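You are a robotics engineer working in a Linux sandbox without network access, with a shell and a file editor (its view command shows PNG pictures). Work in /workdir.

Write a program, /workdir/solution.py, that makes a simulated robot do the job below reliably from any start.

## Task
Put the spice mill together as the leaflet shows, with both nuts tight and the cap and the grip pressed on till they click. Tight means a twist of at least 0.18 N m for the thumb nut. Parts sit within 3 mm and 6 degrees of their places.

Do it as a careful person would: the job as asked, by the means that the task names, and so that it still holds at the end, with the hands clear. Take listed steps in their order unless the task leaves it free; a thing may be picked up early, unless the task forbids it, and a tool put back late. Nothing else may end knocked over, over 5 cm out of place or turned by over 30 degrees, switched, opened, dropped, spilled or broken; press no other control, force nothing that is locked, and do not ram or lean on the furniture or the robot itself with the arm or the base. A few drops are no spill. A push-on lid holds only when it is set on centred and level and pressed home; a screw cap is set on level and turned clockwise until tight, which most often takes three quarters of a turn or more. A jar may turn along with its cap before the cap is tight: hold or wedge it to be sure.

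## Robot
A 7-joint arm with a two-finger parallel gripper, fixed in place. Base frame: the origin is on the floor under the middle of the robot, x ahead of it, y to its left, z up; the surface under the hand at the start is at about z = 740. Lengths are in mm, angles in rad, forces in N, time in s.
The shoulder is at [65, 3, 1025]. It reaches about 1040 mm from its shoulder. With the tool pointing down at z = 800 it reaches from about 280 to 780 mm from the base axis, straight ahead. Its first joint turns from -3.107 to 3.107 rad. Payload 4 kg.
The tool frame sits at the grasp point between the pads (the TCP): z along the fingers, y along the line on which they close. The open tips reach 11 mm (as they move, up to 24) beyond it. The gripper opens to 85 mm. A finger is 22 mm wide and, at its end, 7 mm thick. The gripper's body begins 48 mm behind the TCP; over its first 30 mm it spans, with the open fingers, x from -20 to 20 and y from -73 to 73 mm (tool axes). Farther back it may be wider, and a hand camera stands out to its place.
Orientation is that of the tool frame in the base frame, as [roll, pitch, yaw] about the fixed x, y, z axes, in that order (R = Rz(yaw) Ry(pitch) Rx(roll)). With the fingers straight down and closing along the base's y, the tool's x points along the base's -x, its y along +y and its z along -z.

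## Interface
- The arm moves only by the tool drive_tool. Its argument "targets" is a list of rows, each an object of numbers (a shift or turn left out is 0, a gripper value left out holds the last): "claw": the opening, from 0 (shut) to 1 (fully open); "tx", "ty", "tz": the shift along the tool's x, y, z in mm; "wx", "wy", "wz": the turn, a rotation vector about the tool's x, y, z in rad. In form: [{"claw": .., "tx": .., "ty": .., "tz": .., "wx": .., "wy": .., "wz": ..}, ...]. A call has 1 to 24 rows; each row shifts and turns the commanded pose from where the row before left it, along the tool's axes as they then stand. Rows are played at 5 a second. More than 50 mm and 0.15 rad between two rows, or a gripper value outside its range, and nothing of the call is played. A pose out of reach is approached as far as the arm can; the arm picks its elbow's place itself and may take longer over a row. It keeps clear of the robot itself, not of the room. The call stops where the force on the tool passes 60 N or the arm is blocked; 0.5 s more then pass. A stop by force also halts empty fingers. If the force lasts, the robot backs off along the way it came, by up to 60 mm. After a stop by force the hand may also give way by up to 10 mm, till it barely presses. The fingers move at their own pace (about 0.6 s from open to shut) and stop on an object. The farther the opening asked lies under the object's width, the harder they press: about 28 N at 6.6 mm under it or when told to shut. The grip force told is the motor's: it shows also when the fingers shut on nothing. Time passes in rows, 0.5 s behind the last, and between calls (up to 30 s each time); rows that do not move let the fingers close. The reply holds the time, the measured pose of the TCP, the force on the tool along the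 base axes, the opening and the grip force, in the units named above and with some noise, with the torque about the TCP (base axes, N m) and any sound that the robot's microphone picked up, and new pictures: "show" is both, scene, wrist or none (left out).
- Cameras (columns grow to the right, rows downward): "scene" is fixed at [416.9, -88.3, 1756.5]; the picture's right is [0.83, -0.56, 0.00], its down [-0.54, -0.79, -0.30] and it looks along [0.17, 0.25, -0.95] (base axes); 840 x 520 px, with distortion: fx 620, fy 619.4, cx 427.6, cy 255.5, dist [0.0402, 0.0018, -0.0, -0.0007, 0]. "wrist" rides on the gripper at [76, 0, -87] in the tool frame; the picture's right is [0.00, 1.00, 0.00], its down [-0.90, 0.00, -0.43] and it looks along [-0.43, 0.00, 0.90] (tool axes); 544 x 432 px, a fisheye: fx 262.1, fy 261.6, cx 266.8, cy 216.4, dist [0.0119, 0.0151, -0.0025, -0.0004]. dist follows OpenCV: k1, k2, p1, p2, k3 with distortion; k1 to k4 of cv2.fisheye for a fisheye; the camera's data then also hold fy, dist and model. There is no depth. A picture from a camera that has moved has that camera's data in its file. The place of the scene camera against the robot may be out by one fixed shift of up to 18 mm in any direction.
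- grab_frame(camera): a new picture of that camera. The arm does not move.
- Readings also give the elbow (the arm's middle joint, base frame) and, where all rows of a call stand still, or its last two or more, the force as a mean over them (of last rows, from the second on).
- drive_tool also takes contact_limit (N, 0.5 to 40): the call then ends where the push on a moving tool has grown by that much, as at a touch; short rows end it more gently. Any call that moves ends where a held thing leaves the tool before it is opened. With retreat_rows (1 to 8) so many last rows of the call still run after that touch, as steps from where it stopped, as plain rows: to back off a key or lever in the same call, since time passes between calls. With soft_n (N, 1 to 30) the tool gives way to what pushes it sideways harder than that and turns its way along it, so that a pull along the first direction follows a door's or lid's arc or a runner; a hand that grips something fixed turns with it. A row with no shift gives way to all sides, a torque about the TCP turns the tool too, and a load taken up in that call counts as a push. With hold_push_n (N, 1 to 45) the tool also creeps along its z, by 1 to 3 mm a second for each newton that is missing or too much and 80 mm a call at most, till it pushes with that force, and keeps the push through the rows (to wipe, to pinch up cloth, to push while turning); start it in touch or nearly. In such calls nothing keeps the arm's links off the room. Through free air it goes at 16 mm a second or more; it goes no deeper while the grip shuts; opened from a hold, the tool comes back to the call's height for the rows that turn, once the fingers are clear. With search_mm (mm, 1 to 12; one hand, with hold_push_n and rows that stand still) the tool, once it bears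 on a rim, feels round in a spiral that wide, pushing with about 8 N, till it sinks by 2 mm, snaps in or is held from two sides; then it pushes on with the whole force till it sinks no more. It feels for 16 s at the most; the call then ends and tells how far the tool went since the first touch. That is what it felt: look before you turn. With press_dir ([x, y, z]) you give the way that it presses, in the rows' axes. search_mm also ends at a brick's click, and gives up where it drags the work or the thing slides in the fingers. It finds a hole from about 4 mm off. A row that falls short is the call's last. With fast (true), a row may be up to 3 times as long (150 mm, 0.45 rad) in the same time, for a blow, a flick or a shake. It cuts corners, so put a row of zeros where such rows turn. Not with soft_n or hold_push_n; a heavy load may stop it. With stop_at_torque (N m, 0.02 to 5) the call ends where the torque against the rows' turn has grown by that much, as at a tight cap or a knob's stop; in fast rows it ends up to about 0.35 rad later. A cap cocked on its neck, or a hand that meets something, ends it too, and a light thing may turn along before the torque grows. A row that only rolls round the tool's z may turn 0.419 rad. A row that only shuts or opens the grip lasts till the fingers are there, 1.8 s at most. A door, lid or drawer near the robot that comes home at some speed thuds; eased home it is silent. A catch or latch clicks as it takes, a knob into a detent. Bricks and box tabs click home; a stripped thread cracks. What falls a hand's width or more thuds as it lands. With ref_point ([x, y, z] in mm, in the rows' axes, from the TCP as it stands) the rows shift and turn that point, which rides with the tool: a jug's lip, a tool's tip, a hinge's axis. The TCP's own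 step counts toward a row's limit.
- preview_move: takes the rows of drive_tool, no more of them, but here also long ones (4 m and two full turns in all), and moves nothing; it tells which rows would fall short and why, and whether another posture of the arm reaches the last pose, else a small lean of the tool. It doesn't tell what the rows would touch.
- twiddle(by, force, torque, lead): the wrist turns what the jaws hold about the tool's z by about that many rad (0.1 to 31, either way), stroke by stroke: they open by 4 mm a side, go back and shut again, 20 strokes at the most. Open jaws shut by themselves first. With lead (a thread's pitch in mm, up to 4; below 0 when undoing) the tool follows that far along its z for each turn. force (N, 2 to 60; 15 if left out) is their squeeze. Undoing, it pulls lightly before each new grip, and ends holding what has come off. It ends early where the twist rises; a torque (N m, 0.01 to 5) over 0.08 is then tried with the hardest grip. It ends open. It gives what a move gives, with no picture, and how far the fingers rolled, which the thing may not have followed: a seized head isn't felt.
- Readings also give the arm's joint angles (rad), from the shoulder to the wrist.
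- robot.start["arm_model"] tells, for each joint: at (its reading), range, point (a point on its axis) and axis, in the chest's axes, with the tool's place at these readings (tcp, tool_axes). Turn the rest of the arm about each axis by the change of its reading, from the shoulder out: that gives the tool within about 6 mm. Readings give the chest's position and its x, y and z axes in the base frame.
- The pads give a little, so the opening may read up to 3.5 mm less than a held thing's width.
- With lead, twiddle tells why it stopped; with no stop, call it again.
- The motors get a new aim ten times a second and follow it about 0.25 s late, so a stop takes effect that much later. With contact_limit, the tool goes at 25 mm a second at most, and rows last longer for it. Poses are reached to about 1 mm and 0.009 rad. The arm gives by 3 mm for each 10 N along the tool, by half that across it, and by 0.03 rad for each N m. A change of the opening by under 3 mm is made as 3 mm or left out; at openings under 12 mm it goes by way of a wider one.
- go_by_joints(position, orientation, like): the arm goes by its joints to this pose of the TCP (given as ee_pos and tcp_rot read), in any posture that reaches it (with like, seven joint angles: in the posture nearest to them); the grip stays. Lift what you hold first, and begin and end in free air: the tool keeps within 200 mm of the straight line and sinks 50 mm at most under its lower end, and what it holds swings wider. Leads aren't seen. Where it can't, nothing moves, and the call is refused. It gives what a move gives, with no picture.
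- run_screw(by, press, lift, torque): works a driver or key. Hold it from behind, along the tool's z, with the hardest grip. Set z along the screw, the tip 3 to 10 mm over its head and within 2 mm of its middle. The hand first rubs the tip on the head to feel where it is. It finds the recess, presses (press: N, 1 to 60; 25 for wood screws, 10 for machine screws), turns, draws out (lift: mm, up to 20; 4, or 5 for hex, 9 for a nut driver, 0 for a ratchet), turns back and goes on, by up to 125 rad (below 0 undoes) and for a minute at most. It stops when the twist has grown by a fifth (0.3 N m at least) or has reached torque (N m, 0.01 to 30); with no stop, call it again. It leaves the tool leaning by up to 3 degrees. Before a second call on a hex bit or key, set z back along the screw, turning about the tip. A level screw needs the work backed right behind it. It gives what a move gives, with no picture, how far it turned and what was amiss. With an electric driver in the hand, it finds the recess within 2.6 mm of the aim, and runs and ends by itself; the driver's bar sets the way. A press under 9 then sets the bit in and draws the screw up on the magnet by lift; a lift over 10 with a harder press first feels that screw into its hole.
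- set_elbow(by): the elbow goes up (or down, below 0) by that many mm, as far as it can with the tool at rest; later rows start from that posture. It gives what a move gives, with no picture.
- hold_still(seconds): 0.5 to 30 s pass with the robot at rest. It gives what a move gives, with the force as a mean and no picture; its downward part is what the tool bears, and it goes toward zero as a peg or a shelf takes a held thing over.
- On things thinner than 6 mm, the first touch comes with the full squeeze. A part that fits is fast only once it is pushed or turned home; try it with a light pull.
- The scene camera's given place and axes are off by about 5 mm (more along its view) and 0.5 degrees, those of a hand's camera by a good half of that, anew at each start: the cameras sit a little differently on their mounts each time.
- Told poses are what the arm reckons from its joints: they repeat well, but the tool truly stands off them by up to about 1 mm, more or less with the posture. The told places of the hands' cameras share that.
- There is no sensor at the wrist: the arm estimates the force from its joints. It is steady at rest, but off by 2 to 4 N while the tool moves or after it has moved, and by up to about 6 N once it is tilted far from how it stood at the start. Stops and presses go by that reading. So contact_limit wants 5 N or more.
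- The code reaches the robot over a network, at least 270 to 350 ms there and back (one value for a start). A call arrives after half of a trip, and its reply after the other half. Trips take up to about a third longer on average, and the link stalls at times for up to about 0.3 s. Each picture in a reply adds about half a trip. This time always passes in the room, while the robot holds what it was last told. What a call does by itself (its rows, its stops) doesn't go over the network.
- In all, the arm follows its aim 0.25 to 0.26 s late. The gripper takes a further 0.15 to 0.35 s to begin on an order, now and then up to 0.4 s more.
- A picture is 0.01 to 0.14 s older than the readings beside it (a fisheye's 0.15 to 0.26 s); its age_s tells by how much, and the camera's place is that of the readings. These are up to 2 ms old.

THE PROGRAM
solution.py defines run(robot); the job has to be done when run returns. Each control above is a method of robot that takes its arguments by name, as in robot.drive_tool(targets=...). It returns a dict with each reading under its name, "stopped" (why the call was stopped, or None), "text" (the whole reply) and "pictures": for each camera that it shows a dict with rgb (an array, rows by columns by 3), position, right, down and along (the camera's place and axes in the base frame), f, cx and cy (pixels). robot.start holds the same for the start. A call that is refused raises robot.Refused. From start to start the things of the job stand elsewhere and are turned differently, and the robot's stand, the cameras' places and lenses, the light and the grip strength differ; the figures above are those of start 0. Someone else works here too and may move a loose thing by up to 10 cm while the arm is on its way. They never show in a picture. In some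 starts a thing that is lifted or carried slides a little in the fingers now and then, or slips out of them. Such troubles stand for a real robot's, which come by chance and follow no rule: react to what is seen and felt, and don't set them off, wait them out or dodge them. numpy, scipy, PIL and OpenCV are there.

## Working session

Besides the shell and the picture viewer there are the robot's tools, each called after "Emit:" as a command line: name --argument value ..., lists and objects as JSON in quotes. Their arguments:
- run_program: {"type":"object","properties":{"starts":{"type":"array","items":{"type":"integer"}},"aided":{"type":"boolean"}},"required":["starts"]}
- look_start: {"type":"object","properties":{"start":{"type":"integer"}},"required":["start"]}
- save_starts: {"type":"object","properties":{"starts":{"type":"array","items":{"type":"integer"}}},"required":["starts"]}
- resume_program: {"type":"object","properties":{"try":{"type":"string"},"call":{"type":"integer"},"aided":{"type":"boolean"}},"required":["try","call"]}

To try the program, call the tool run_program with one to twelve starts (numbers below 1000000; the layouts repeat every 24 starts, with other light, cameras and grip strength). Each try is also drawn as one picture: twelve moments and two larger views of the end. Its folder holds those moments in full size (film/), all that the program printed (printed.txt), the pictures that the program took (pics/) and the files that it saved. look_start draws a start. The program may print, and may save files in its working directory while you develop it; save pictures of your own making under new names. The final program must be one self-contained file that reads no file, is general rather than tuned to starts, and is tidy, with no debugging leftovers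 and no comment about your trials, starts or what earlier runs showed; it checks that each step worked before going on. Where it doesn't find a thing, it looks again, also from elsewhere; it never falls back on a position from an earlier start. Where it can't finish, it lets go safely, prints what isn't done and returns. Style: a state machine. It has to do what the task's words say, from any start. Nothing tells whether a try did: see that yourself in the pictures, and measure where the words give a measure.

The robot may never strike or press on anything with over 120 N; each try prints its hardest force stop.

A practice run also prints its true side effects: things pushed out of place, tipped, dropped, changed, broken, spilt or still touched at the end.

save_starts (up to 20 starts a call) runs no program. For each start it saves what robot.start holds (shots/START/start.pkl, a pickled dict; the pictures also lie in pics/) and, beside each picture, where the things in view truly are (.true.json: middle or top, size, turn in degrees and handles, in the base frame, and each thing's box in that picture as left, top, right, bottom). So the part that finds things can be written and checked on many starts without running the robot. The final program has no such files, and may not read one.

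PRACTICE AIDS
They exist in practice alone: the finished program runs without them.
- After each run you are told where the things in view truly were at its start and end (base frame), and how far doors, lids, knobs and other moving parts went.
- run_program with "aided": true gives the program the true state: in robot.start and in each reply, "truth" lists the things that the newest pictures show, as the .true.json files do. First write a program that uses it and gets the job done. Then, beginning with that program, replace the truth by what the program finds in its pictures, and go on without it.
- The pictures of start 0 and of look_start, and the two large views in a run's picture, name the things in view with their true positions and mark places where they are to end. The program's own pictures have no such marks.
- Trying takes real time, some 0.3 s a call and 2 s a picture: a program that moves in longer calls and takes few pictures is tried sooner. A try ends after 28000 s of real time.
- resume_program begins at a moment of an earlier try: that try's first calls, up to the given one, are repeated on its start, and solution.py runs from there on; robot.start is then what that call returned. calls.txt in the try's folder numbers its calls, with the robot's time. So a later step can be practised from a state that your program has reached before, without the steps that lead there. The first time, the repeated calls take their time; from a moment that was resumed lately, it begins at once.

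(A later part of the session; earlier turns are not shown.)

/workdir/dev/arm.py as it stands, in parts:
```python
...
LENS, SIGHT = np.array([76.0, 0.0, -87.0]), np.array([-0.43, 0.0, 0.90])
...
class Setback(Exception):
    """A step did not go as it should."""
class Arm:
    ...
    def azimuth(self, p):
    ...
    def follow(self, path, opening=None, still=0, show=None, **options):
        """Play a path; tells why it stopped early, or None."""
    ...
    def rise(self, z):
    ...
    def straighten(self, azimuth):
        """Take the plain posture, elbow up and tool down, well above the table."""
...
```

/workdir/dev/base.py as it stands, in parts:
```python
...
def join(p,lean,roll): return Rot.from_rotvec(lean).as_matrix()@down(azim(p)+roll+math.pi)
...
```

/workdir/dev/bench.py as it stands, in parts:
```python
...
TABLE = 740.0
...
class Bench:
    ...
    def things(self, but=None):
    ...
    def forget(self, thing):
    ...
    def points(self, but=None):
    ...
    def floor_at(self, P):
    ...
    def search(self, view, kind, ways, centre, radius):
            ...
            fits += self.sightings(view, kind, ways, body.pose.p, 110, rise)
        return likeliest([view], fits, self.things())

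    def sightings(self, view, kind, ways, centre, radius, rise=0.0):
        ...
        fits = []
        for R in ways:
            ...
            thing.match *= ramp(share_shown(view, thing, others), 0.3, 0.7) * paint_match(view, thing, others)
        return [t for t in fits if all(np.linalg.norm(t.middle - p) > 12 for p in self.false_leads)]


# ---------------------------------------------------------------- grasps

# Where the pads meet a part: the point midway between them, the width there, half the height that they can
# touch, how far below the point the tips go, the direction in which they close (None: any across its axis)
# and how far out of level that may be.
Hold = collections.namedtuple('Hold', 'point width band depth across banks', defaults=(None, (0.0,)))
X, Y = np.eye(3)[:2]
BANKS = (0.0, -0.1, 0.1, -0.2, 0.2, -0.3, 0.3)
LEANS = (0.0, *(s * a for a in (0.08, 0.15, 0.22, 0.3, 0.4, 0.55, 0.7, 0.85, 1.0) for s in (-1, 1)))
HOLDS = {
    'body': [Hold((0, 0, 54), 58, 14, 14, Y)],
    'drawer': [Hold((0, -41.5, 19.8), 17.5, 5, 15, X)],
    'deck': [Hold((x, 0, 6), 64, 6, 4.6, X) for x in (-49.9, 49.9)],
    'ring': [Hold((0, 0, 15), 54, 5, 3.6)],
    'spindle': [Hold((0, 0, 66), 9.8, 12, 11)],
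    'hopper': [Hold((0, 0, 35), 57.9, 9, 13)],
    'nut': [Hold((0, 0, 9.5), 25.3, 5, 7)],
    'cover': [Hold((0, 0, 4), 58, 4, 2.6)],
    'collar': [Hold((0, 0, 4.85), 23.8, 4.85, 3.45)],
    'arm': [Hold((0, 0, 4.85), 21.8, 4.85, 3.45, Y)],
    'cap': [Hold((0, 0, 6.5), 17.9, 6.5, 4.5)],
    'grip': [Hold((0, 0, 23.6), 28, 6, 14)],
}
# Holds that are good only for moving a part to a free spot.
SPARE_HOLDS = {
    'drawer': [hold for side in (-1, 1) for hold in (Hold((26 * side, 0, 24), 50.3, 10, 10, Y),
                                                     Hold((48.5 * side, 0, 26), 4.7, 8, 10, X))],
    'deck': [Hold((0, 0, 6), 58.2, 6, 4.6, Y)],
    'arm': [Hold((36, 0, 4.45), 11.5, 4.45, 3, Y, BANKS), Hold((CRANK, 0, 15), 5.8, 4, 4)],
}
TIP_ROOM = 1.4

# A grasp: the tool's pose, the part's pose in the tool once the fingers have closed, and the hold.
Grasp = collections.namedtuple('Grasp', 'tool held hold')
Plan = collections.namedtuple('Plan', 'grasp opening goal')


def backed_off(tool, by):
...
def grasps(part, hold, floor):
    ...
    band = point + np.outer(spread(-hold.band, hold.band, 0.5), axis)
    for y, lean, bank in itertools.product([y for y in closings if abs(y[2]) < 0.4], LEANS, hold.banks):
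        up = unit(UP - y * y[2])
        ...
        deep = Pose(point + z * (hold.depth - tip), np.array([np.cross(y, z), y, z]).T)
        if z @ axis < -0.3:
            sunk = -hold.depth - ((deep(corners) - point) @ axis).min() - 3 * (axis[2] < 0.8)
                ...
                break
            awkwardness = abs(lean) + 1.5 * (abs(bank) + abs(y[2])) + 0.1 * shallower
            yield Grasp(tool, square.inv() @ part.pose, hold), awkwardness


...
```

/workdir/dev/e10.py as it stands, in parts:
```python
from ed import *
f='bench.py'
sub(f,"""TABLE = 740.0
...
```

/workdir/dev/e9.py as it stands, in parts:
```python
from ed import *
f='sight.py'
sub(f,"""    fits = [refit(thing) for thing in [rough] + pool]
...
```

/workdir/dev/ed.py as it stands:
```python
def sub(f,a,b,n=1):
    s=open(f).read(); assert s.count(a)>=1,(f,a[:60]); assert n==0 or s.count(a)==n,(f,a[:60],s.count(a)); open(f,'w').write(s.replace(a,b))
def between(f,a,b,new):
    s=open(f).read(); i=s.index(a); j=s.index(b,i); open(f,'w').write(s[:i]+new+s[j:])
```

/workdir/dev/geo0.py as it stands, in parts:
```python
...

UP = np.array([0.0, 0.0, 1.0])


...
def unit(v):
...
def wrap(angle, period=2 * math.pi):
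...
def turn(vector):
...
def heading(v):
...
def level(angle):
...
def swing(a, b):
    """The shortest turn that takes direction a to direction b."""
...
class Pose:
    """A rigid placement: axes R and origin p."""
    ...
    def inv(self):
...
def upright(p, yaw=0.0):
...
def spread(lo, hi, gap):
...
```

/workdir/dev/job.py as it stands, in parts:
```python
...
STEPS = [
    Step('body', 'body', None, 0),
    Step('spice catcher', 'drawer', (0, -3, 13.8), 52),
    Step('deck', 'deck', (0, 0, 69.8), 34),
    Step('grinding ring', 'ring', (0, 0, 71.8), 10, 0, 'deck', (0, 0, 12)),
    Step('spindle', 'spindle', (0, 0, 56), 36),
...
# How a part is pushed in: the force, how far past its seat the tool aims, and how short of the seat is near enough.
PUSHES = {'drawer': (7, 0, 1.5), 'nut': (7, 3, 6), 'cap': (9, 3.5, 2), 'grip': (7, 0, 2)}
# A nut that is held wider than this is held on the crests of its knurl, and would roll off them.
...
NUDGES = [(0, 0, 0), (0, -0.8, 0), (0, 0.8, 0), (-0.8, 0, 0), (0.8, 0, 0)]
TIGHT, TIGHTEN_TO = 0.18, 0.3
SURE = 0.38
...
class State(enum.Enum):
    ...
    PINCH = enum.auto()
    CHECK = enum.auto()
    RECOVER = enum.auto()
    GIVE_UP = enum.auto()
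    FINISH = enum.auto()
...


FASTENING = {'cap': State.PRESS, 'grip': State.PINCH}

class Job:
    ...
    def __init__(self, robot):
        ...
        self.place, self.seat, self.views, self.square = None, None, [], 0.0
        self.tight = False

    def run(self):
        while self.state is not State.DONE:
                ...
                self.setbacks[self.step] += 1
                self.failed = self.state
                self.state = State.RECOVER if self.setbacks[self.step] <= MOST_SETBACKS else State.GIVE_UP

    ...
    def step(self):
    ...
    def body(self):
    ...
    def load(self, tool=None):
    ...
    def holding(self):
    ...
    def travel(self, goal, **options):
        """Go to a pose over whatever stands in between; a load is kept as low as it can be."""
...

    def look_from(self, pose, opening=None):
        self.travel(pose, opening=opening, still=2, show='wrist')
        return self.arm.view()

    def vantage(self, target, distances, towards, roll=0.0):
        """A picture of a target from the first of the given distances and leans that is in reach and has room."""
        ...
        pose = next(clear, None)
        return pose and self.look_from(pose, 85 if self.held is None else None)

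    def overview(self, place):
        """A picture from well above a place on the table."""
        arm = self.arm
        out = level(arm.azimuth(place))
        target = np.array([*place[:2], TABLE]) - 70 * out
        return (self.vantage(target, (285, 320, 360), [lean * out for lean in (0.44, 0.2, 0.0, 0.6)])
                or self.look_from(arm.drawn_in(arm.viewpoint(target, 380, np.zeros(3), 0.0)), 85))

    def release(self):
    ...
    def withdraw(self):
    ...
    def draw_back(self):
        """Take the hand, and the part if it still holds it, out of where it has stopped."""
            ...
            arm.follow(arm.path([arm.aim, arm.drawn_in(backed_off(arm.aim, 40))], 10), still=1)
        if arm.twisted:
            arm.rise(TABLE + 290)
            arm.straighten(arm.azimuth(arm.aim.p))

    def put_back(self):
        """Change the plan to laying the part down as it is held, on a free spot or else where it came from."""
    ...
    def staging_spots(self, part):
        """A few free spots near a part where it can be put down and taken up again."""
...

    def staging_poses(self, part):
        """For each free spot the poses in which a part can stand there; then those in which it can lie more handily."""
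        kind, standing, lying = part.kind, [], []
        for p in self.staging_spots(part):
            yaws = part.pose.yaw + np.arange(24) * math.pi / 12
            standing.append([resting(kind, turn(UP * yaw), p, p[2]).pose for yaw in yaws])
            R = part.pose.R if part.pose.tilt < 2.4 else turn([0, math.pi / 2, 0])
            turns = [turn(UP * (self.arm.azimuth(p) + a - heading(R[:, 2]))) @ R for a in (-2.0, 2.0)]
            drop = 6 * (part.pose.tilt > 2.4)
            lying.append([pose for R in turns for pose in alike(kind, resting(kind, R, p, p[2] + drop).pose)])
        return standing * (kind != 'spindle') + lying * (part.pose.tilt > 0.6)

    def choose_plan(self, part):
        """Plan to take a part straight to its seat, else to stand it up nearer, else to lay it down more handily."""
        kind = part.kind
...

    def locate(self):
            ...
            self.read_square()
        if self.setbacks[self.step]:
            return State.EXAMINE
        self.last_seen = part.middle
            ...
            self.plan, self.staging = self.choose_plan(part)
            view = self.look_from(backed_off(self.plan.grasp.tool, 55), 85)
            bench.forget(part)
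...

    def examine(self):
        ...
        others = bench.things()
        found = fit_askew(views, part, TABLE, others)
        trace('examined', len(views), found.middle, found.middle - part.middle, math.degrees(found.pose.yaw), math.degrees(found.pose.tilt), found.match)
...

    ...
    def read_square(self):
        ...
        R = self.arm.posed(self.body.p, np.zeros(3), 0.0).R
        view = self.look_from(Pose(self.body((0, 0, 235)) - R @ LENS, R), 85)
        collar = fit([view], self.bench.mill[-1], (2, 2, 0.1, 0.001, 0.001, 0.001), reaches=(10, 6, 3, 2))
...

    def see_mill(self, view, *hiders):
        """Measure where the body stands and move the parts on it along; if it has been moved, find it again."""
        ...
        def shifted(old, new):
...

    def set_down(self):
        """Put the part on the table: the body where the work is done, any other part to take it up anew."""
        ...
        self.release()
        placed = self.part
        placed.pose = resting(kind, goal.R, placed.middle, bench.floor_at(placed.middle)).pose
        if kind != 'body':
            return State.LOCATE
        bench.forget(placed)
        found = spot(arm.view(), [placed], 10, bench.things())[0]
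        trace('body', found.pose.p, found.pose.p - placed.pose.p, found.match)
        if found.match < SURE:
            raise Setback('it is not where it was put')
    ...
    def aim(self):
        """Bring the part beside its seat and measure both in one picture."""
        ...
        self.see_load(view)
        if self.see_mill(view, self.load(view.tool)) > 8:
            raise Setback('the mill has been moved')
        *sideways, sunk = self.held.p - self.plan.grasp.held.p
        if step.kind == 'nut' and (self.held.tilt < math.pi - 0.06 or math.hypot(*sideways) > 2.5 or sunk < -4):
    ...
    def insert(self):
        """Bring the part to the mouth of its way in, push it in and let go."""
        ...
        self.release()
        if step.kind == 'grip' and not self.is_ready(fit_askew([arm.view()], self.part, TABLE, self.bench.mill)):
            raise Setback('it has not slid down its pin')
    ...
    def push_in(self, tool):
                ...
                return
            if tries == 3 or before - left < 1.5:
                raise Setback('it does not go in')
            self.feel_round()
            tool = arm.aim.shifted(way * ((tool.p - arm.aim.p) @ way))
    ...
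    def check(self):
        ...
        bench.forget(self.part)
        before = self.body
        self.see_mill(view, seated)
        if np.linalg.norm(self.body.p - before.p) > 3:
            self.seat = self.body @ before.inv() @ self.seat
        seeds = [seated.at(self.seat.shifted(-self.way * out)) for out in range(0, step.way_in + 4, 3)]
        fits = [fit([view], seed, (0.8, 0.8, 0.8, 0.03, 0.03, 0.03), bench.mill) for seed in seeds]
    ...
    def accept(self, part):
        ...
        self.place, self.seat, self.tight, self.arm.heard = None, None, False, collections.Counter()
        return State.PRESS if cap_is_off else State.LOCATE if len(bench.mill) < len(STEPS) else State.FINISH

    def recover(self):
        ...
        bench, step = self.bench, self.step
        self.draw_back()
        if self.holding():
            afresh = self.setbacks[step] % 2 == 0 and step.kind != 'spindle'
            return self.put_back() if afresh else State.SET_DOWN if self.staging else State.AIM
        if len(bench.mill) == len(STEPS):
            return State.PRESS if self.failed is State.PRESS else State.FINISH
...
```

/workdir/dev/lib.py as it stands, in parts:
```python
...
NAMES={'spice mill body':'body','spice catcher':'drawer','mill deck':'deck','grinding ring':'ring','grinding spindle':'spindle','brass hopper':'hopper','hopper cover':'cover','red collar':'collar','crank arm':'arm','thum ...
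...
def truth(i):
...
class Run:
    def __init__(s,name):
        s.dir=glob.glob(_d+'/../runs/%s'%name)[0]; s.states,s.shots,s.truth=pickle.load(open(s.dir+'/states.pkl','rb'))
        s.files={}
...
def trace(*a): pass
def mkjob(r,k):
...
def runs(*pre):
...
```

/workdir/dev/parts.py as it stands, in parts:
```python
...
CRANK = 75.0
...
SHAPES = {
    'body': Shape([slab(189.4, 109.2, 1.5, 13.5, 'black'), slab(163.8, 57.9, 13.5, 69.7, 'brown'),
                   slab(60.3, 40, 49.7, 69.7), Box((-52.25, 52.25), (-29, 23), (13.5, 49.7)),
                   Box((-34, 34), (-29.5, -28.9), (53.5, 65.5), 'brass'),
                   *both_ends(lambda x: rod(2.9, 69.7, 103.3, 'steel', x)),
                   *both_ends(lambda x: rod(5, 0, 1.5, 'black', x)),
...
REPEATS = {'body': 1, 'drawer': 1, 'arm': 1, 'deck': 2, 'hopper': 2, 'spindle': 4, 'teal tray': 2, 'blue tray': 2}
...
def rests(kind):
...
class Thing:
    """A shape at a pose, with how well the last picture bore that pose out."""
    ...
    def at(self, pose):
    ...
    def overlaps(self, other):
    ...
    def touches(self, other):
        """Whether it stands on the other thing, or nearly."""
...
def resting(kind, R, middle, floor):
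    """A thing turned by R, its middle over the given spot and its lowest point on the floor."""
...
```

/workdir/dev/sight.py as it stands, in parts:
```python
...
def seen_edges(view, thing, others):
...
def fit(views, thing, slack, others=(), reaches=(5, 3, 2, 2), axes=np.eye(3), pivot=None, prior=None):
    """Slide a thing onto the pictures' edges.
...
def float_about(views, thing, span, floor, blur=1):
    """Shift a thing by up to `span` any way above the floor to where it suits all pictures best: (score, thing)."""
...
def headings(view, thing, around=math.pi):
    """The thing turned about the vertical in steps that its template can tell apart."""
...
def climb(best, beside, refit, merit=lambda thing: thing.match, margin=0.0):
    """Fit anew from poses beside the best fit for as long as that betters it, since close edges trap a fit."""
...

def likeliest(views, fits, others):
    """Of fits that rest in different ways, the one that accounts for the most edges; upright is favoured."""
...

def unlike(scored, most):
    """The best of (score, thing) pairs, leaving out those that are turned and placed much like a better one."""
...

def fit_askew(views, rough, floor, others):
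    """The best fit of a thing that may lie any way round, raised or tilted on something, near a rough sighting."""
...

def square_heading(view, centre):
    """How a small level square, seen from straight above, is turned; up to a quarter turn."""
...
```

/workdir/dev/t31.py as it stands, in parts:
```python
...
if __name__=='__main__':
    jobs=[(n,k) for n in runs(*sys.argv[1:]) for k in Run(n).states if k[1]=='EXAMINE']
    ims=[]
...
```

View /workdir/dev/m2.png

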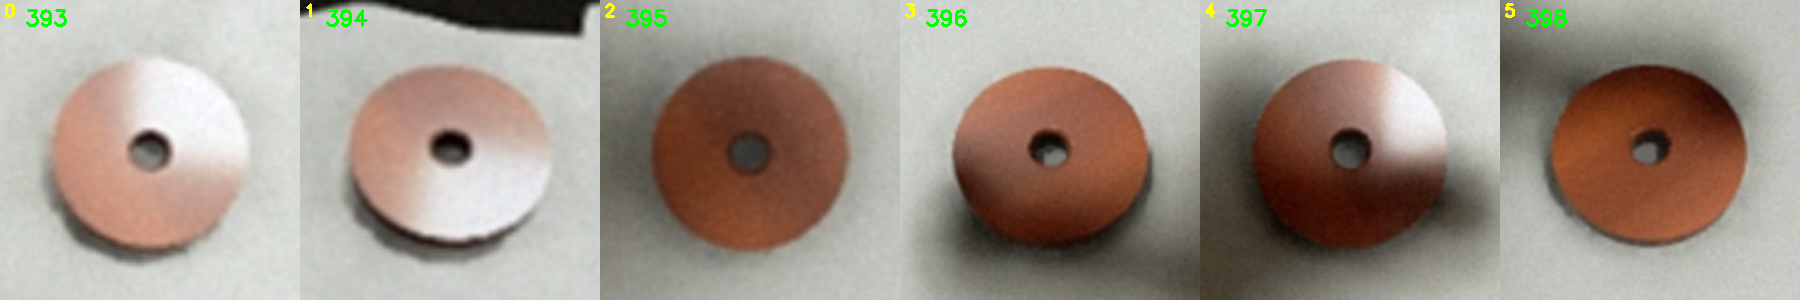

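```bash
cd /workdir/dev; cp job.py job_b.txt; cp bench.py bench_b.txt; cp sight.py sight_b.txt; cat > e12.py <<'E'
from ed import *
import re
# ---- likeliest and fit_askew become methods of the bench
s=open('sight.py').read()
i=s.index('def likeliest('); j=s.index('def unlike(')
s=s[:i]+s[j:]
i=s.index('def fit_askew('); j=s.index('def square_heading(')
s=s[:i]+s[j:]
open('sight.py','w').write(s)
sub('bench.py',"""        return likeliest([view], fits, self.things())
""","""        return self.likeliest([view], fits, self.things())
""")
sub('bench.py',"""        return [t for t in fits if all(np.linalg.norm(t.middle - p) > 12 for p in self.false_leads)]
""","""        return [t for t in fits if all(np.linalg.norm(t.middle - p) > 12 for p in self.false_leads)]

    def on_floor(self, thing):
        return -1 < (thing.points[:, 2] - self.floor_at(thing.points)).min() < 2

    def likeliest(self, views, fits, others):
        \"\"\"Of several fits, the one that accounts for the most edges; upright and borne by something are favoured.\"\"\"
        def evidence(thing):
            length = sum(len(seen_edges(view, thing, others)[0]) for view in views)
            favour = 1.25 if thing.pose.tilt < 0.1 else 1 + 0.08 * thing.pose.R[2, 2]
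            borne = self.on_floor(thing) or any(thing.touches(o) for o in others)
            return (thing.match - 0.25) * length ** 0.75 * favour * (1 if borne else 0.7)

        return max(fits, key=evidence, default=None)

    def fit_askew(self, views, rough):
        \"\"\"The best fit of a thing that may lie any way round, raised or tilted on something, near a rough sighting.\"\"\"
        others = self.things(but=rough)

        def turned(R):
            return rough.at(Pose(rough.middle - R @ rough.shape.middle, R))

        def rocked(thing, angle):
            return [thing.at(thing.pose.turned(a * axis, thing.middle)) for axis in np.eye(3) for a in (-angle, angle)]

        def refit(thing):
            return fit(views, thing, (5, 5, 5, 0.15, 0.15, 0.15), others, (6, 4, 3, 2))

        turns = [turn(UP * yaw) @ R for R in rests(rough.kind) for yaw in spread(0, 2 * math.pi, 0.2)]
        turns += list(Rotation.random(900 if rough.kind in REPEATS else 250, random_state=0).as_matrix())
        span, near = 16 + 0.15 * rough.shape.radius, 3 + 0.1 * rough.shape.radius
        pool = unlike([float_about(views, turned(R), span, TABLE, 2) for R in turns], 30)
        for angle, most in ((0.22, 20), (0.15, 14), (0.08, 10)):
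            pool += [t for thing in pool for t in rocked(thing, angle)]
            pool = unlike([float_about(views, thing, near, TABLE) for thing in pool], most)
        fits = [refit(thing) for thing in [rough] + pool]
        best = self.likeliest(views, fits, others)
        centre = best.pose(best.shape.skin_points.mean(0))
        flips = [best.at(best.pose.turned(math.pi * axis, centre)) for axis in best.pose.R.T]
        fits += [refit(float_about(views, flip, near, TABLE)[1]) for flip in flips]
        best = self.likeliest(views, fits, others)
        return self.settled(climb(best, lambda t: rocked(t, min(5 / t.shape.radius, 0.25)), refit))

    def settled(self, thing):
        \"\"\"A fit that is nearly flat on the floor made exactly so, and a round thing spun till its y axis is level.\"\"\"
        pose, axis = thing.pose, thing.pose.R[:, 2]
        if thing.kind not in REPEATS:
            pose = Pose(pose.p, turn(UP * heading(axis)) @ turn(Y * pose.tilt))
        if abs(axis[2]) > 0.997 and self.on_floor(thing):
            R = swing(axis, UP * axis[2]) @ pose.R
            pose = resting(thing.kind, R, thing.middle, self.floor_at(thing.middle)).pose
        return Thing(thing.kind, pose, thing.match)

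    def mill_moved(self, old, new):
        \"\"\"The mill's parts as they stand if one of them has been moved from one pose to another.\"\"\"
        move = upright(new.p, wrap(new.yaw - old.yaw)) @ Pose(-old.p)
        return [t.at(move @ t.pose) for t in self.mill]
""")
sub('bench.py',"X, Y = np.eye(3)[:2]\n","")
sub('geo0.py',"UP = np.array([0.0, 0.0, 1.0])\n","X, Y, UP = np.eye(3)\n")

# ---- job
sub('job.py',"""    CHECK = enum.auto()
""","""    CHECK = enum.auto()
    FIND_MILL = enum.auto()
""")
sub('job.py',"""        self.travel(pose, opening=opening, still=2, show='wrist')
""","""        self.travel(pose, opening=85 if self.held is None else None, still=2, show='wrist')
""")
sub('job.py',"def look_from(self, pose, opening=None):","def look_from(self, pose):")
sub('job.py',"self.look_from(pose, 85 if self.held is None else None)","self.look_from(pose)")
sub('job.py',"np.zeros(3), 0.0)), 85))","np.zeros(3), 0.0))))")
sub('job.py',"backed_off(self.plan.grasp.tool, 55), 85)","backed_off(self.plan.grasp.tool, 55))")
sub('job.py',"R @ LENS, R), 85)","R @ LENS, R))")
sub('job.py',"""        arm = self.arm
        arm.follow([], still=2)
        if self.holding():
            self.withdraw()
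""","""        arm = self.arm
        slipped = 'left the tool' in (arm.reading.get('stopped') or '')
        arm.follow([], still=2)
        if self.holding() and not slipped:
            self.withdraw()
""")
sub('job.py',"""        if arm.twisted:
            arm.rise(TABLE + 290)
            arm.straighten(arm.azimuth(arm.aim.p))
""","""        self.untwist()

    def untwist(self):
        arm = self.arm
        if arm.twisted:
            arm.rise(TABLE + 290)
            arm.straighten(arm.azimuth(arm.aim.p))
""")
between('job.py',"    def staging_poses(self, part):","    def choose_plan(",'''    def staging_poses(self, part):
        """Sets of poses in which a part can be let go on a free spot, those that leave it nearest to upright first;
        the last ones leave it as it lies, but turned more handily."""
        kind, spots = part.kind, self.staging_spots(part)
        spins = [turn(UP * a) for a in part.pose.yaw * (part.pose.tilt < 0.6) + np.arange(24) * math.pi / 12]
        stages = [([turn(Y * tilt) @ spin for spin in spins], drop) for tilt, drop in RIGHTINGS
                  if kind != 'spindle' and (tilt + 0.5 < part.pose.tilt or tilt == drop == 0)]
        if part.pose.tilt > 0.6:
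            stages.append(([turn(-UP * heading(part.pose.R[:, 2])) @ part.pose.R], 0))
        for (turns, drop), p in itertools.product(stages, spots):
            yaws = self.arm.azimuth(p) + np.array([-2.0, 2.0]) if turns[0][2, 2] < 0.99 else [0.0]
            yield [resting(kind, turn(UP * yaw) @ R, p, p[2] + drop).pose for yaw in yaws for R in turns]

''')
sub('job.py',"""TIGHT, TIGHTEN_TO""","""# How a fallen part is let go to right it: its tilt, and its height above the table.
RIGHTINGS = [(0, 0), (0, 6), (0.3, 6), (1.25, 6), (math.pi / 2, 6), (math.pi / 2, 14)]
TIGHT, TIGHTEN_TO""")
sub('job.py',"""        if self.setbacks[self.step]:
            return State.EXAMINE""","""        if self.setbacks[self.step] or self.picks[self.step]:
            return State.EXAMINE""")
sub('job.py',"found = fit_askew(views, part, TABLE, others)","found = bench.fit_askew(views, part)")
sub('job.py',"fit_askew([arm.view()], self.part, TABLE, self.bench.mill)","self.bench.fit_askew([arm.view()], self.part)")
between('job.py',"    def see_mill(self, view, *hiders):","    def set_down(",'''    def fit_body(self, view, mill, hiders):
        return fit([view], mill[0], (3, 3, 0.2, 0.001, 0.001, 0.03), mill[1:] + hiders)

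    def see_mill(self, view, *hiders):
        """Measure where the body stands, and move the parts on it along."""
        found = self.fit_body(view, self.bench.mill, list(hiders))
        trace('mill', found.pose.p, found.pose.p - self.body.p, math.degrees(found.pose.yaw - self.body.yaw), found.match)
        if found.match < max(0.45 - 0.03 * self.setbacks[self.step], 0.3):
            raise MillMoved('the mill is not clearly where it was')
        self.move_mill(found.pose)

    def move_mill(self, pose):
        if self.seat and np.linalg.norm(pose.p - self.body.p) > 3:
            self.seat = pose @ self.body.inv() @ self.seat
        self.bench.mill = self.bench.mill_moved(self.body, pose)

    def find_mill(self):
        """Look for the mill from well above, from one side after the other."""
        arm, bench = self.arm, self.bench
        top, target = bench.mill[2 if len(bench.mill) > 2 else 0], self.body((0, 0, 120))
        out = level(arm.azimuth(target))
        arm.rise(TABLE + 290)
        for roll in (0.0, -1.2, 1.2):
            view = self.vantage(target, (260, 290, 230), [lean * out for lean in (0.2, 0.0, 0.44)], roll)
            if view:
                hiders = [self.load(view.tool)] if self.held is not None else []
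                seeds = [t for x, y in itertools.product(range(-100, 101, 50), repeat=2)
                         for t in headings(view, top.at(top.pose.shifted((x, y, 0))), 0.8)]
                mills = [bench.mill] + [bench.mill_moved(top.pose, t.pose) for t in spot(view, seeds, 30, hiders)]
                found = max((self.fit_body(view, mill, hiders) for mill in mills), key=lambda t: t.match)
                trace('mill again', found.pose.p, found.pose.p - self.body.p, found.match)
                if found.match > SURE:
                    self.move_mill(found.pose)
                    return State.AIM if hiders else State.CHECK if self.seat else State.FINISH
        raise MillMoved('the mill cannot be made out')

''')
sub('job.py',"""        if self.see_mill(view, self.load(view.tool)) > 8:
            raise Setback('the mill has been moved')
""","""        self.see_mill(view, self.load(view.tool))
""")
sub('job.py',"""        before = self.body
        self.see_mill(view, seated)
        if np.linalg.norm(self.body.p - before.p) > 3:
            self.seat = self.body @ before.inv() @ self.seat
""","""        self.see_mill(view, seated)
""")
sub('job.py',"""        placed = self.part
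        placed.pose = resting(kind, goal.R, placed.middle, bench.floor_at(placed.middle)).pose
        if kind != 'body':
            return State.LOCATE
        bench.forget(placed)
""","""        if kind != 'body':
            self.untwist()
            return State.LOCATE
        bench.forget(self.part)
        placed = resting(kind, goal.R, self.part.middle, TABLE)
""")
sub('job.py',"""            if tries == 3 or before - left < 1.5:
                raise Setback('it does not go in')
""","""            if tries == 3 or before - left < 1.5 or self.step.kind == 'drawer':
                raise Setback('it does not go in')
""")
sub('job.py',"'drawer': (7, 0, 1.5)","'drawer': (7, 0, 2)")
sub('job.py',"""                self.failed = self.state
""","""                self.failed, self.mill_moved = self.state, isinstance(setback, MillMoved)
""")
sub('job.py',"""        self.tight = False

    def run""","""        self.tight, self.mill_moved = False, False

    def run""")
sub('job.py',"""        self.draw_back()
        if self.holding():
            afresh""","""        self.draw_back()
        if self.mill_moved:
            return State.FIND_MILL
        if self.holding():
            afresh""")
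sub('job.py',"""FASTENING = {""","""class MillMoved(Setback):
    \"\"\"The mill is not seen where it stood.\"\"\"


FASTENING = {""")
E
python e12.py; grep -n "look_from(" job.py | cut -c1-150
```

```text
169:    def look_from(self, pose):
180:        return pose and self.look_from(pose)
188:                or self.look_from(arm.drawn_in(arm.viewpoint(target, 380, np.zeros(3), 0.0))))
259:                     self.look_from(arm.posed(arm.aim.p + 150 * level(aside), np.cross(0.4 * level(aside), UP), 0.0))]
407:            view = self.look_from(backed_off(self.plan.grasp.tool, 55))
526:        view = self.look_from(Pose(self.body((0, 0, 235)) - R @ LENS, R))
571:        self.see_load(self.look_from(goal.shifted(UP * self.lift) @ self.held.inv()))
596:        view = self.look_from(hover @ self.held.inv())
```

```bash
cd /workdir/dev; cat > e13.py <<'E'
from ed import *
sub('job.py',"""                self.failed, self.mill_moved = self.state, isinstance(setback, MillMoved)
""","""                self.failed = self.state
""")
sub('job.py','''class MillMoved(Setback):
    """The mill is not seen where it stood."""


''','')
sub('job.py',"""        if found.match < max(0.45 - 0.03 * self.setbacks[self.step], 0.3):
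            raise MillMoved('the mill is not clearly where it was')
""","""        self.mill_lost = found.match < max(0.45 - 0.03 * self.setbacks[self.step], 0.3)
        if self.mill_lost:
            raise Setback('the mill is not clearly where it was')
""")
sub('job.py',"self.tight, self.mill_moved = False, False","self.tight, self.mill_lost = False, False")
sub('job.py',"""                    self.move_mill(found.pose)
                    return State.AIM if hiders else State.CHECK if self.seat else State.FINISH
        raise MillMoved('the mill cannot be made out')""","""                    self.move_mill(found.pose)
                    self.mill_lost = False
                    return State.AIM if hiders else State.CHECK if self.seat else self.next_step()
        raise Setback('the mill cannot be made out')""")
sub('job.py',"""        return State.PRESS if cap_is_off else State.LOCATE if len(bench.mill) < len(STEPS) else State.FINISH
""","""        return State.PRESS if cap_is_off else self.next_step()

    def next_step(self):
        return State.LOCATE if len(self.bench.mill) < len(STEPS) else State.FINISH
""")
sub('job.py',"""        if self.mill_moved:
            return State.FIND_MILL
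        if self.holding():
            afresh = self.setbacks[step] % 2 == 0 and step.kind != 'spindle'
            return self.put_back() if afresh else State.SET_DOWN if self.staging else State.AIM
""","""        if self.holding() and self.setbacks[step] % 2 == 0 and step.kind != 'spindle':
            return self.put_back()
        if self.holding() and self.staging:
            return State.SET_DOWN
        if self.mill_lost:
            return State.FIND_MILL
        if self.holding():
            return State.AIM
""")
sub('job.py',"""            self.untwist()
            return State.LOCATE
""","""            self.seat = None
            self.untwist()
            return State.FIND_MILL if self.mill_lost else State.LOCATE
""")
E
python e13.py
cat > t38.py <<'E'
from lib import *
import sys
from scipy.spatial import cKDTree
rng=np.random.default_rng(int(sys.argv[1])); res=collections.defaultdict(collections.Counter); T=collections.defaultdict(list)
names=['023_start214','023_start216','023_start219','023_start220','022_start34','022_start39']
t00=time.time(); R_={n:Run(n) for n in names}
while time.time()-t00<float(sys.argv[2]):
    r=R_[names[rng.integers(len(names))]]; ks=[k for k in r.states if k[1]=='LOCATE']
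    j=mkjob(r,ks[rng.integers(len(ks))]); b=j.bench; b.foiled=[]
    p=next((t for t in b.loose if t.kind==j.step.kind),None)
    if p is None or p.kind=='body': continue
    c=(p.middle if rng.random()<0.5 else j.body((0,-100,0)))+level(rng.uniform(0,7))*rng.uniform(0,110)
    W=rests(p.kind)[1:] + rests(p.kind)[:1]*(p.kind=='grip'); W=[w for w in W if w[2,2]<0.9]
    R=turn(UP*rng.uniform(0,7))@W[rng.integers(len(W))]
    q=resting(p.kind,R,c,b.floor_at(c)); oth=b.points(but=p)
    if np.ptp(b.floor_at(q.points))>0: continue
    gap=cKDTree(oth[:,:2]).query(q.points[:,:2])[0].min()
    if gap<3 or any(q.overlaps(o) for o in b.things(but=p)): continue
    b.forget(p); key=(q.kind,round(math.degrees(q.pose.tilt))); log=[]; q0=q
    for n in range(5):
        q=b.settled(q); b.loose.insert(0,q); t0=time.time()
        try: pl,st=j.choose_plan(q)
        except Setback: log.append('FAIL'); break
        finally: T[q.kind].append(time.time()-t0)
        if not st: break
        b.forget(q); g=q.at(pl.goal); log.append('%.0f/%.0f'%(math.degrees(pl.goal.tilt),g.points[:,2].min()-b.floor_at(g.middle)))
        flat=q.kind in ('cover','ring','deck','arm','collar','drawer','hopper')
        R=pl.goal.R
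        if pl.goal.tilt<(1.3 if flat else 0.6): R=swing(R[:,2],UP)@R
        elif pl.goal.tilt<1.3: R=swing(R[:,2],unit(R[:,2]*(1,1,0)))@R
        q=resting(q.kind,R,g.middle,b.floor_at(g.middle))
    else: log.append('LOOP')
    res[key][' '.join(log)]+=1
    if log and log[-1] in('FAIL','LOOP'): print(key,log,q0.middle,'r=%.0f gap %.0f'%(np.linalg.norm((q0.middle-j.arm.shoulder)[:2]),gap),flush=True)
for k in sorted(res): print(k,dict(res[k]))
print({k:round(max(v)) for k,v in T.items()})
E
(python t38.py 1 300 > o1.txt 2>&1 &  python t38.py 2 300 > o2.txt 2>&1; wait); cat o1.txt o2.txt | cut -c1-220
```

```text
('nut', 90) ['FAIL'] [522.78 458.39 752.64] r=651 gap 5
('collar', 90) ['FAIL'] [479.74  38.75 751.88] r=422 gap 8
('arm', 90) ['FAIL'] [351.39 -11.14 750.9 ] r=292 gap 107
('collar', 90) ['FAIL'] [459.66  81.27 751.88] r=408 gap 28
('grip', 78) ['FAIL'] [461.64  56.16 753.34] r=406 gap 25
('collar', 90) ['FAIL'] [477.12 -28.75 751.88] r=418 gap 8
('arm', 90) ['FAIL'] [432.7   43.25 750.9 ] r=375 gap 25
('deck', 180) ['180/0', '180/0', '180/0', '180/0', '180/0', 'LOOP'] [407.97  26.16 750.85] r=349 gap 9
('deck', 180) ['180/0', '180/0', '180/0', '180/0', '180/0', 'LOOP'] [430.2  -66.11 750.85] r=376 gap 33
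('drawer', 90) ['90/0', '0/0', '0/0', '0/0', '0/0', 'LOOP'] [667.46 386.5  778.95] r=720 gap 21
('cover', 180) ['180/0', '180/0', '180/0', '180/0', '180/0', 'LOOP'] [471.37 -14.74 745.  ] r=412 gap 12
('cover', 180) ['180/0', '180/0', '180/0', '180/0', '180/0', 'LOOP'] [ 638.62 -203.07  749.6 ] r=613 gap 18
('cover', 180) ['180/0', '180/0', '180/0', '180/0', '180/0', 'LOOP'] [339.47 260.22 745.  ] r=382 gap 41
('collar', 90) ['FAIL'] [ 652.29 -260.24  756.48] r=647 gap 14
('arm', 90) {'FAIL': 2, '0/0': 1}
('arm', 171) {'90/6 0/0': 1}
('cap', 90) {'90/0 0/6': 2}
('cap', 180) {'90/6 0/6': 3}
('collar', 90) {'0/6': 6, 'FAIL': 4, '90/0 0/6': 3, '17/6': 1, '90/0 17/6': 1}
('cover', 90) {'0/6': 1}
('cover', 180) {'180/0 180/0 180/0 180/0 180/0 LOOP': 3}
('deck', 180) {'180/0 180/0 180/0 180/0 180/0 LOOP': 2}
('drawer', 90) {'90/0 0/0 0/0 0/0 0/0 LOOP': 1, '17/6': 1}
('grip', 78) {'0/0': 4, '17/6': 1, 'FAIL': 1, '78/0 0/0': 1}
('grip', 90) {'90/0 0/0': 1, '0/0': 3, '17/6': 2}
('grip', 180) {'90/6 0/0': 1, '90/6 17/6': 2}
('hopper', 180) {'180/0 90/6': 1}
('nut', 90) {'0/6': 6, '17/6': 2, 'FAIL': 1, '90/0 17/6': 3, '90/0 0/6': 1}
('nut', 180) {'90/6 0/6': 7, '90/6 17/6': 1, '180/0 90/6 0/6': 1}
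('ring', 90) {'17/6': 1, '90/0 0/0': 1, '0/0': 5}
('ring', 180) {'180/0 90/6 0/0': 3, '90/6 0/0': 3}
('spindle', 95) {'95/-1': 4, '': 2}
{'ring': 2, 'nut': 14, 'spindle': 0, 'grip': 34, 'cover': 2, 'arm': 6, 'collar': 6, 'hopper': 16, 'cap': 2, 'deck': 1, 'drawer': 1}
('deck', 180) ['180/0', '180/0', '180/0', '180/0', '180/0', 'LOOP'] [301.12 210.53 750.85] r=320 gap 45
('drawer', 180) ['90/6', '0/0', '0/0', '0/0', '0/0', 'LOOP'] [286.34 639.2  761.6 ] r=678 gap 5
('cover', 180) ['180/0', '180/0', '180/0', '180/0', '180/0', 'LOOP'] [451.81   2.2  745.  ] r=392 gap 22
('nut', 180) ['FAIL'] [481.71  -0.16 747.25] r=422 gap 7
('collar', 90) ['FAIL'] [479.82 -11.93 751.88] r=420 gap 6
('drawer', 180) ['180/0', '180/0', '180/0', '180/0', '180/0', 'LOOP'] [254.95 315.67 757.  ] r=371 gap 34
('arm', 90) ['FAIL'] [427.26  32.71 750.9 ] r=369 gap 31
('deck', 180) ['180/0', '180/0', '180/0', '180/0', '180/0', 'LOOP'] [429.53 -74.48 750.85] r=377 gap 39
('cover', 180) ['180/0', '180/0', '180/0', '180/0', '180/0', 'LOOP'] [ 666.04 -112.8   749.6 ] r=617 gap 31
('arm', 90) ['FAIL'] [375.3  248.75 750.9 ] r=402 gap 5
('drawer', 90) ['0/0', '0/0', '0/0', '0/0', '0/0', 'LOOP'] [418.9   28.31 774.35] r=360 gap 47
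('arm', 90) ['FAIL'] [376.45   9.04 750.9 ] r=317 gap 91
('arm', 90) {'FAIL': 3}
('arm', 171) {'90/6 0/6': 1}
('cap', 90) {'17/6': 1, '90/0 0/6': 1, '0/6': 3}
('cap', 180) {'180/0 90/6 17/6': 1, '90/6 17/6': 2, '90/6 0/6': 4}
('collar', 90) {'90/0 17/6': 4, '0/6': 4, '90/0 0/6': 1, 'FAIL': 1, '17/6': 3}
('cover', 90) {'90/0 0/6': 1}
('cover', 180) {'180/0 180/0 180/0 180/0 180/0 LOOP': 2}
('deck', 180) {'180/0 180/0 180/0 180/0 180/0 LOOP': 2}
('drawer', 90) {'17/6': 1, '0/0 0/0 0/0 0/0 0/0 LOOP': 1, '': 1}
('drawer', 180) {'90/6 0/0': 1, '90/6 0/0 0/0 0/0 0/0 LOOP': 1, '180/0 180/0 180/0 180/0 180/0 LOOP': 1}
('grip', 78) {'0/0': 2, '78/0 0/0': 1}
('grip', 90) {'0/0': 2, '17/6': 3}
('grip', 180) {'90/6 17/6': 2}
('hopper', 180) {'180/0 90/6': 1}
('nut', 90) {'17/6': 3, '0/6': 3, '90/0 0/6': 1}
('nut', 180) {'180/0 90/6 17/6': 1, '90/6 0/6': 2, 'FAIL': 1, '180/0 90/6 0/6': 3, '90/6 17/6': 1}
('ring', 90) {'0/0': 2, '90/0 0/0': 1}
('ring', 180) {'90/6 17/6': 1, '90/6 0/0': 1}
('spindle', 95) {'': 1}
{'ring': 6, 'grip': 17, 'collar': 9, 'nut': 47, 'cap': 4, 'deck': 1, 'drawer': 3, 'cover': 3, 'hopper': 18, 'arm': 7, 'spindle': 0}
```

```bash
cd /workdir/dev; cat > e14.py <<'E'
from ed import *
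between('bench.py',"SPARE_HOLDS = {","TIP_ROOM",'''SPARE_HOLDS = {
    'drawer': [hold for side in (-1, 1) for hold in (Hold((26 * side, 0, 24), 50.3, 10, 10, Y),
                                                     Hold((48.5 * side, 0, 26), 4.7, 8, 10, X))],
    'deck': [Hold((0, 0, 6), 58.2, 6, 4.6, Y)],
    'arm': [Hold((36, 0, 4.45), 11.5, 4.45, 3, Y, BANKS), Hold((CRANK, 0, 15), 5.8, 4, 4),
            Hold((36, 0, 4.45), 8.9, 2, 6, UP)],
    **{kind: [Hold(SHAPES[kind].middle, SHAPES[kind].hi[2], 2, 8, UP, BANKS)]
       for kind in ('ring', 'nut', 'cover', 'collar', 'cap', 'grip')},
}
''')
between('bench.py',"    for y, lean, bank in itertools.product(","        if z @ axis < -0.3:",'''    slants = [(lean, 0) for lean in LEANS] + [(lean, 9) for lean in LEANS if abs(lean) > 0.6 and axis[2] < -0.8]
    for y, (lean, further), bank in itertools.product([y for y in closings if abs(y[2]) < 0.4], slants, hold.banks):
        up = unit(UP - y * y[2])
        z = turn(y * lean) @ -up
        deep = Pose(point + z * (hold.depth - tip + further), np.array([np.cross(y, z), y, z]).T)
''')
sub('bench.py',"+ 0.1 * shallower\n","+ 0.1 * shallower + 0.03 * further\n")
between('job.py',"    def staging_poses(self, part):","    def choose_plan(",'''    def staging_poses(self, part):
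        """Sets of poses in which a part can be let go on a free spot, those that leave it nearest to upright first;
        the last ones leave it as it lies, but turned more handily."""
        kind, spots = part.kind, self.staging_spots(part)
        spins = [turn(UP * k * math.pi / 12) for k in range(24)]
        stages = [([turn(Y * tilt) @ spin for spin in spins], drop) for tilt, drop in RIGHTINGS
                  if kind != 'spindle' and (tilt + 0.5 < part.pose.tilt or tilt == drop == 0)]
        if part.pose.tilt > 0.6:
            stages.append(([turn(-UP * heading(part.pose.R[:, 2])) @ part.pose.R], 0))
        for (turns, drop), p in itertools.product(stages, spots):
            out = self.arm.azimuth(p)
            if turns[0][2, 2] < 0.99:
                turns = [turn(UP * (out + aside)) @ R for aside in (-2.0, 2.0) for R in turns]
            elif REPEATS.get(kind) == 1:
                turns = [turn(UP * (out - math.pi / 2 + aside)) for aside in spread(-1.2, 1.2, 0.25)]
            yield [resting(kind, R, p, p[2] + drop).pose for R in turns]

''')
sub('t38.py',"W=[w for w in W if w[2,2]<0.9]","W=[w for w in W if w[2,2]<0.9]+rests(p.kind)[:1]*(p.kind in ('drawer','arm'))")
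sub('t38.py',"if p is None or p.kind=='body': continue","if p is None or p.kind=='body' or p.kind in ('nut','grip') and rng.random()<0.7: continue")
E
python e14.py; (python t38.py 1 400 > o1.txt 2>&1 &  python t38.py 2 400 > o2.txt 2>&1; wait); cat o1.txt o2.txt | cut -c1-200
```

```text
('deck', 180) ['180/0', '180/0', '180/0', '180/0', '180/0', 'LOOP'] [383.11  26.08 750.85] r=324 gap 81
('drawer', 90) ['FAIL'] [667.99 362.99 778.95] r=708 gap 8
('arm', 90) ['90/0', '90/0', '90/0', '90/0', '90/0', 'LOOP'] [ 622.1  -166.65  755.5 ] r=586 gap 27
('spindle', 95) ['FAIL'] [587.87 163.72 748.49] r=553 gap 4
('deck', 180) ['180/0', '180/0', '180/0', '180/0', '180/0', 'LOOP'] [384.7  126.49 750.85] r=349 gap 17
('deck', 180) ['180/0', '180/0', '180/0', '180/0', '180/0', 'LOOP'] [382.93 -32.26 750.85] r=325 gap 29
('arm', 0) {'': 4}
('arm', 90) {'90/0 0/0': 1, '90/0 90/0 90/0 90/0 90/0 LOOP': 1, '0/0': 1}
('arm', 171) {'90/6 0/6': 1}
('cap', 90) {'0/6': 2, '90/0 17/6': 2, '90/0 0/6': 2, '17/6': 2}
('cap', 180) {'90/6 17/6': 5, '180/0 90/6 0/6': 3, '90/6 0/6': 5, '180/0 90/6 17/6': 1}
('collar', 90) {'90/0 17/6': 3, '90/0 0/6': 7, '17/6': 4, '0/6': 1}
('cover', 90) {'90/0 0/6': 6, '0/6': 6}
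('cover', 180) {'90/6 0/6': 6}
('deck', 180) {'180/0 180/0 180/0 180/0 180/0 LOOP': 3}
('drawer', 0) {'': 1}
('drawer', 90) {'FAIL': 1}
('drawer', 180) {'90/6 0/0': 1}
('grip', 78) {'78/0 0/0': 1, '17/6': 2, '0/0': 2}
('grip', 90) {'0/0': 2, '17/6': 1}
('grip', 180) {'90/6 0/0': 4}
('hopper', 180) {'180/0 90/6': 3}
('nut', 90) {'17/6': 2, '0/6': 2, '90/0 0/6': 3}
('nut', 180) {'90/6 0/6': 3, '90/6 17/6': 1}
('ring', 90) {'90/0 0/0': 3, '0/0': 3, '90/0 17/6': 1}
('ring', 180) {'90/6 0/0': 4, '180/0 90/6 0/0': 1}
('spindle', 95) {'95/-1': 5, 'FAIL': 1}
{'nut': 4, 'spindle': 1, 'arm': 6, 'cap': 8, 'deck': 1, 'cover': 5, 'grip': 22, 'ring': 5, 'collar': 10, 'drawer': 3, 'hopper': 22}
('arm', 90) ['90/0', '90/0', '90/0', '90/0', '90/0', 'LOOP'] [ 630.95 -151.55  755.5 ] r=591 gap 38
('deck', 180) ['180/0', '180/0', '180/0', '180/0', '180/0', 'LOOP'] [429.53 -74.48 750.85] r=377 gap 39
('grip', 90) ['FAIL'] [471.72  78.67 753.99] r=419 gap 7
('deck', 180) ['180/0', '180/0', '180/0', '180/0', '180/0', 'LOOP'] [426.88 -61.73 750.85] r=372 gap 49
('deck', 180) ['180/0', '180/0', '180/0', '180/0', '180/0', 'LOOP'] [406.4   53.92 750.85] r=351 gap 15
('arm', 0) {'': 1}
('arm', 90) {'90/0 90/0 0/0': 1, '90/0 90/0 90/0 90/0 90/0 LOOP': 1, '90/0 0/0': 4, '90/0 90/0 90/0 0/0': 1}
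('arm', 171) {'90/6 0/0': 1}
('cap', 90) {'90/0 0/6': 3, '0/6': 1}
('cap', 180) {'90/6 0/6': 3, '90/14 17/6': 1, '90/6 17/6': 1, '180/0 90/6 0/6': 1}
('collar', 90) {'17/6': 4, '90/0 0/6': 6, '90/0 17/6': 3, '0/6': 1}
('cover', 90) {'90/0 0/6': 1}
('cover', 180) {'90/6 0/6': 4, '180/0 90/6 0/6': 2}
('deck', 180) {'180/0 180/0 180/0 180/0 180/0 LOOP': 3, '90/6 0/6': 1}
('drawer', 0) {'': 1}
('drawer', 90) {'': 1}
('grip', 78) {'0/0': 1}
('grip', 90) {'FAIL': 1}
('grip', 180) {'90/6 0/0': 1, '90/6 17/6': 1}
('hopper', 180) {'180/0 90/6': 2, '90/6': 1}
('nut', 90) {'90/0 17/6': 1, '0/6': 1}
('nut', 180) {'180/0 90/6 17/6': 1, '180/0 90/6 0/6': 1, '90/6 0/6': 1}
('ring', 90) {'0/0': 3, '17/6': 2, '90/0 0/0': 1}
('ring', 180) {'90/6 0/0': 4, '180/0 90/6 0/0': 2, '90/6 17/6': 1}
('spindle', 95) {'95/-1': 3, '': 3}
{'ring': 4, 'arm': 6, 'cap': 8, 'spindle': 0, 'nut': 10, 'collar': 31, 'grip': 65, 'cover': 12, 'drawer': 0, 'deck': 1, 'hopper': 21}
```

```bash
cd /workdir/dev; sed -i 's/(0.3, 6), (1.25, 6)/(0.3, 6), (1.42, 10)/' job.py; cat > t39.py <<'E'
from lib import *
import sys
for name in runs(*sys.argv[1:]):
    r=Run(name); ks=sorted(r.states)
    for k in ks:
        if k[1]!='EXAMINE': continue
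        end=next((q[0] for q in ks if q[0]>k[0]),None)
        if end is None: continue
        ns=[n for n in sorted(r.files) if k[0]<n<=end]
        j=mkjob(r,k); b=j.bench
        if len(ns)<2 or abs(np.linalg.det(j.body.R)-1)>1e-2 if b.mill else False: continue
        part=next(t for t in b.loose if t.kind==j.step.kind); b.forget(part)
        T=[t for n in ns if n in r.truth for t in (r.truth[n]['things'] if isinstance(r.truth[n],dict) else r.truth[n]) if NAMES.get(t['name'])==part.kind]
        if not T: continue
        T=min(T[::-1],key=lambda t:np.linalg.norm(t['centre']-part.middle))
        if np.linalg.norm(T['centre']-part.middle)>30: continue
        key=(name,tuple(np.round(np.array(T['centre'])/3)))
        if key==globals().get('last'): continue
        last=key
        f=b.fit_askew([r.view(n) for n in ns],part)
        bad=abs(math.degrees(f.pose.tilt)-T.get('tilt',0))>6 or np.linalg.norm(f.middle-T['centre'])>3
        print('BAD' if bad else 'ok ',name[4:],k[0],part.kind,np.round(f.middle-T['centre'],1),round(math.degrees(f.pose.tilt)),T.get('tilt'),round(f.match,2),flush=True)
E
(python t39.py 024_start14 > o1.txt 2>&1 & python t39.py 024_start1/ 024_start5 024_start9 > o2.txt 2>&1; python - <<'E' >> o2.txt 2>&1
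import sys; sys.argv=['x']
exec(open('t39.py').read().replace('runs(*sys.argv[1:])',"['024_start1']"))
E
wait); cat o1.txt o2.txt | grep -c ok; cat o1.txt o2.txt | grep -v '^ok'
```

```text
35
BAD start14 414 cover [ 0.7 -0.7  2.9] 0 180 0.45
BAD start14 432 cover [ 1.6 -0.5  3. ] 0 180 0.46
BAD start14 450 cover [ 1.5 -0.   3. ] 0 180 0.48
BAD start14 485 cover [ 0.7 -0.9  3.2] 0 180 0.45
BAD start1 163 spindle [-1.4  5.2 -3. ] 90 96 0.33
```

```bash
cd /workdir/dev; cat > tr.sh <<'E'
#!/bin/bash
# tr.sh run [from-pattern] : compact trace
d=../runs/$1; [ -d $d ] || d=$(ls -d ../runs/$1* | head -1)
sed -n "/${2:-LOCATE body}/,\$p" $d/trace.txt | grep -v -E "${X:-search [a-z]+ (\(|None)|leg |== (PICK|AIM|INSERT|CHECK|SET_DOWN|RECOVER|LOCATE)|stopped: |\] pull}" | sed -E 's/stopped in row [0-9]+: the force on the tool changed by as much as was asked.*/TOUCH/; s/. stopped in row 3: it sank and bears again, or is held from two sides; the commanded pose is now the measured one/SANK/; s/the tool went since the first touch://; s/  +/ /g; s/\[ /[/g; s/ cpu=.*//' | cut -c1-${W:-160}
E
./tr.sh 024_start1 "DROP spindle" | head -32; sed -i "s#glob.glob(_d+'/../runs/%s'%name)\[0\]#(glob.glob(_d+'/../runs/'+name.rstrip('*'))+glob.glob(_d+'/../runs/%s'%name))[0]#" lib.py; PX=420 C=4 python zoom.py 024_start1 205 243 749 80 from 163 166
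```

```text
[159] DROP spindle AIM [338. 355. 925.] [1. -50. 185.]
[159] SETBACK DROP the held thing left the tool 
[162] == SURVEY spindle t=595
[163] TRUTH [([205.0, 243.0, 749.0], 96)]
[163] == EXAMINE spindle t=598
[166] examined 3 [203.61 248.15 746.04] [-0.37 -1.43 -2.45] 41.41 89.91 0.33
[166] SETBACK it is not where it seemed to be 
[170] == SURVEY spindle t=638
[171] == EXAMINE spindle t=640
[174] examined 3 [204.9 242.52 749.98] [-20.96 28.65 1.48] -136.91 95.50 0.58
[174] grasp [209.01 238.19 768.8 ] ([0. 0. 0.], 1.32) 27.80 True ([0. 0. 0.], -1.15)
[178] closed [0.5 0. 0.3] 10.00 44.40 (0.00, -1.40, 2.50)
[180] load [-0.15 0.06 1.47] [0. 0.01 0. ] 0.46
[182] down -0.47 (0.30, -1.50, 0.80)
[184] TRUTH [([144.0, 432.0, 749.0], 96)]
[184] == EXAMINE spindle t=690
[187] examined 3 [144.33 431.55 749.37] [1.31 0.93 0.71] -76.86 95.51 0.61
[187] grasp [126.4 431.11 767.24] ([0.05 -0.87 0. ], -1.10) 18.80 False ([0.49 0.66 0. ], -1.51)
[191] closed [0.43 0. 0.13] 10.00 43.50 (-1.00, -0.50, 1.90)
[193] load [-1.81 0.33 -1.57] [-0. -0.09 0. ] 0.51
[193] mill [368.48 394.94 740.04] [0.72 0.14 -0. ] 0.02 0.62
[199] in 13.08 [-0.08 0.58 69.11] (1.60, -2.40, 1.30) TOUCH
[200] search [3.8, 0.5, -13.4] SANK [1.58 0.21 56.06]
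[202] TRUTH [([368.0, 395.0, 856.0], 0)]
[202] mill [367.76 395.47 739.93] [-0.72 0.53 -0.11] 0.04 0.65
[202] check [1.1 0.08 56.92] 0.46 -89.64 0.71 (0.71, 0.63, 0.42, 0.39, 0.36, 0.29)
[203] close [739.29 380.08 766.82] [0.2 -0.04 0.11] -42.47 0.03 0.70
[203] grasp [738.12 379.34 788.11] ([0.12 -0.19 0. ], 0.06) 75.90 False ([0.13 -0.17 0. ], -0.26)
[207] closed [-0.75 0. -0.38] 56.00 43.60 (-0.80, 0.70, -0.10)
[210] load [-0.01 0.54 -0.09] [0. -0.01 -0. ] 0.60
[210] mill [367.35 395.19 739.88] [-0.41 -0.28 -0.05] -0.10 0.82
[210] guide [0.09 0.26 168.92] -89.68 0.44
```

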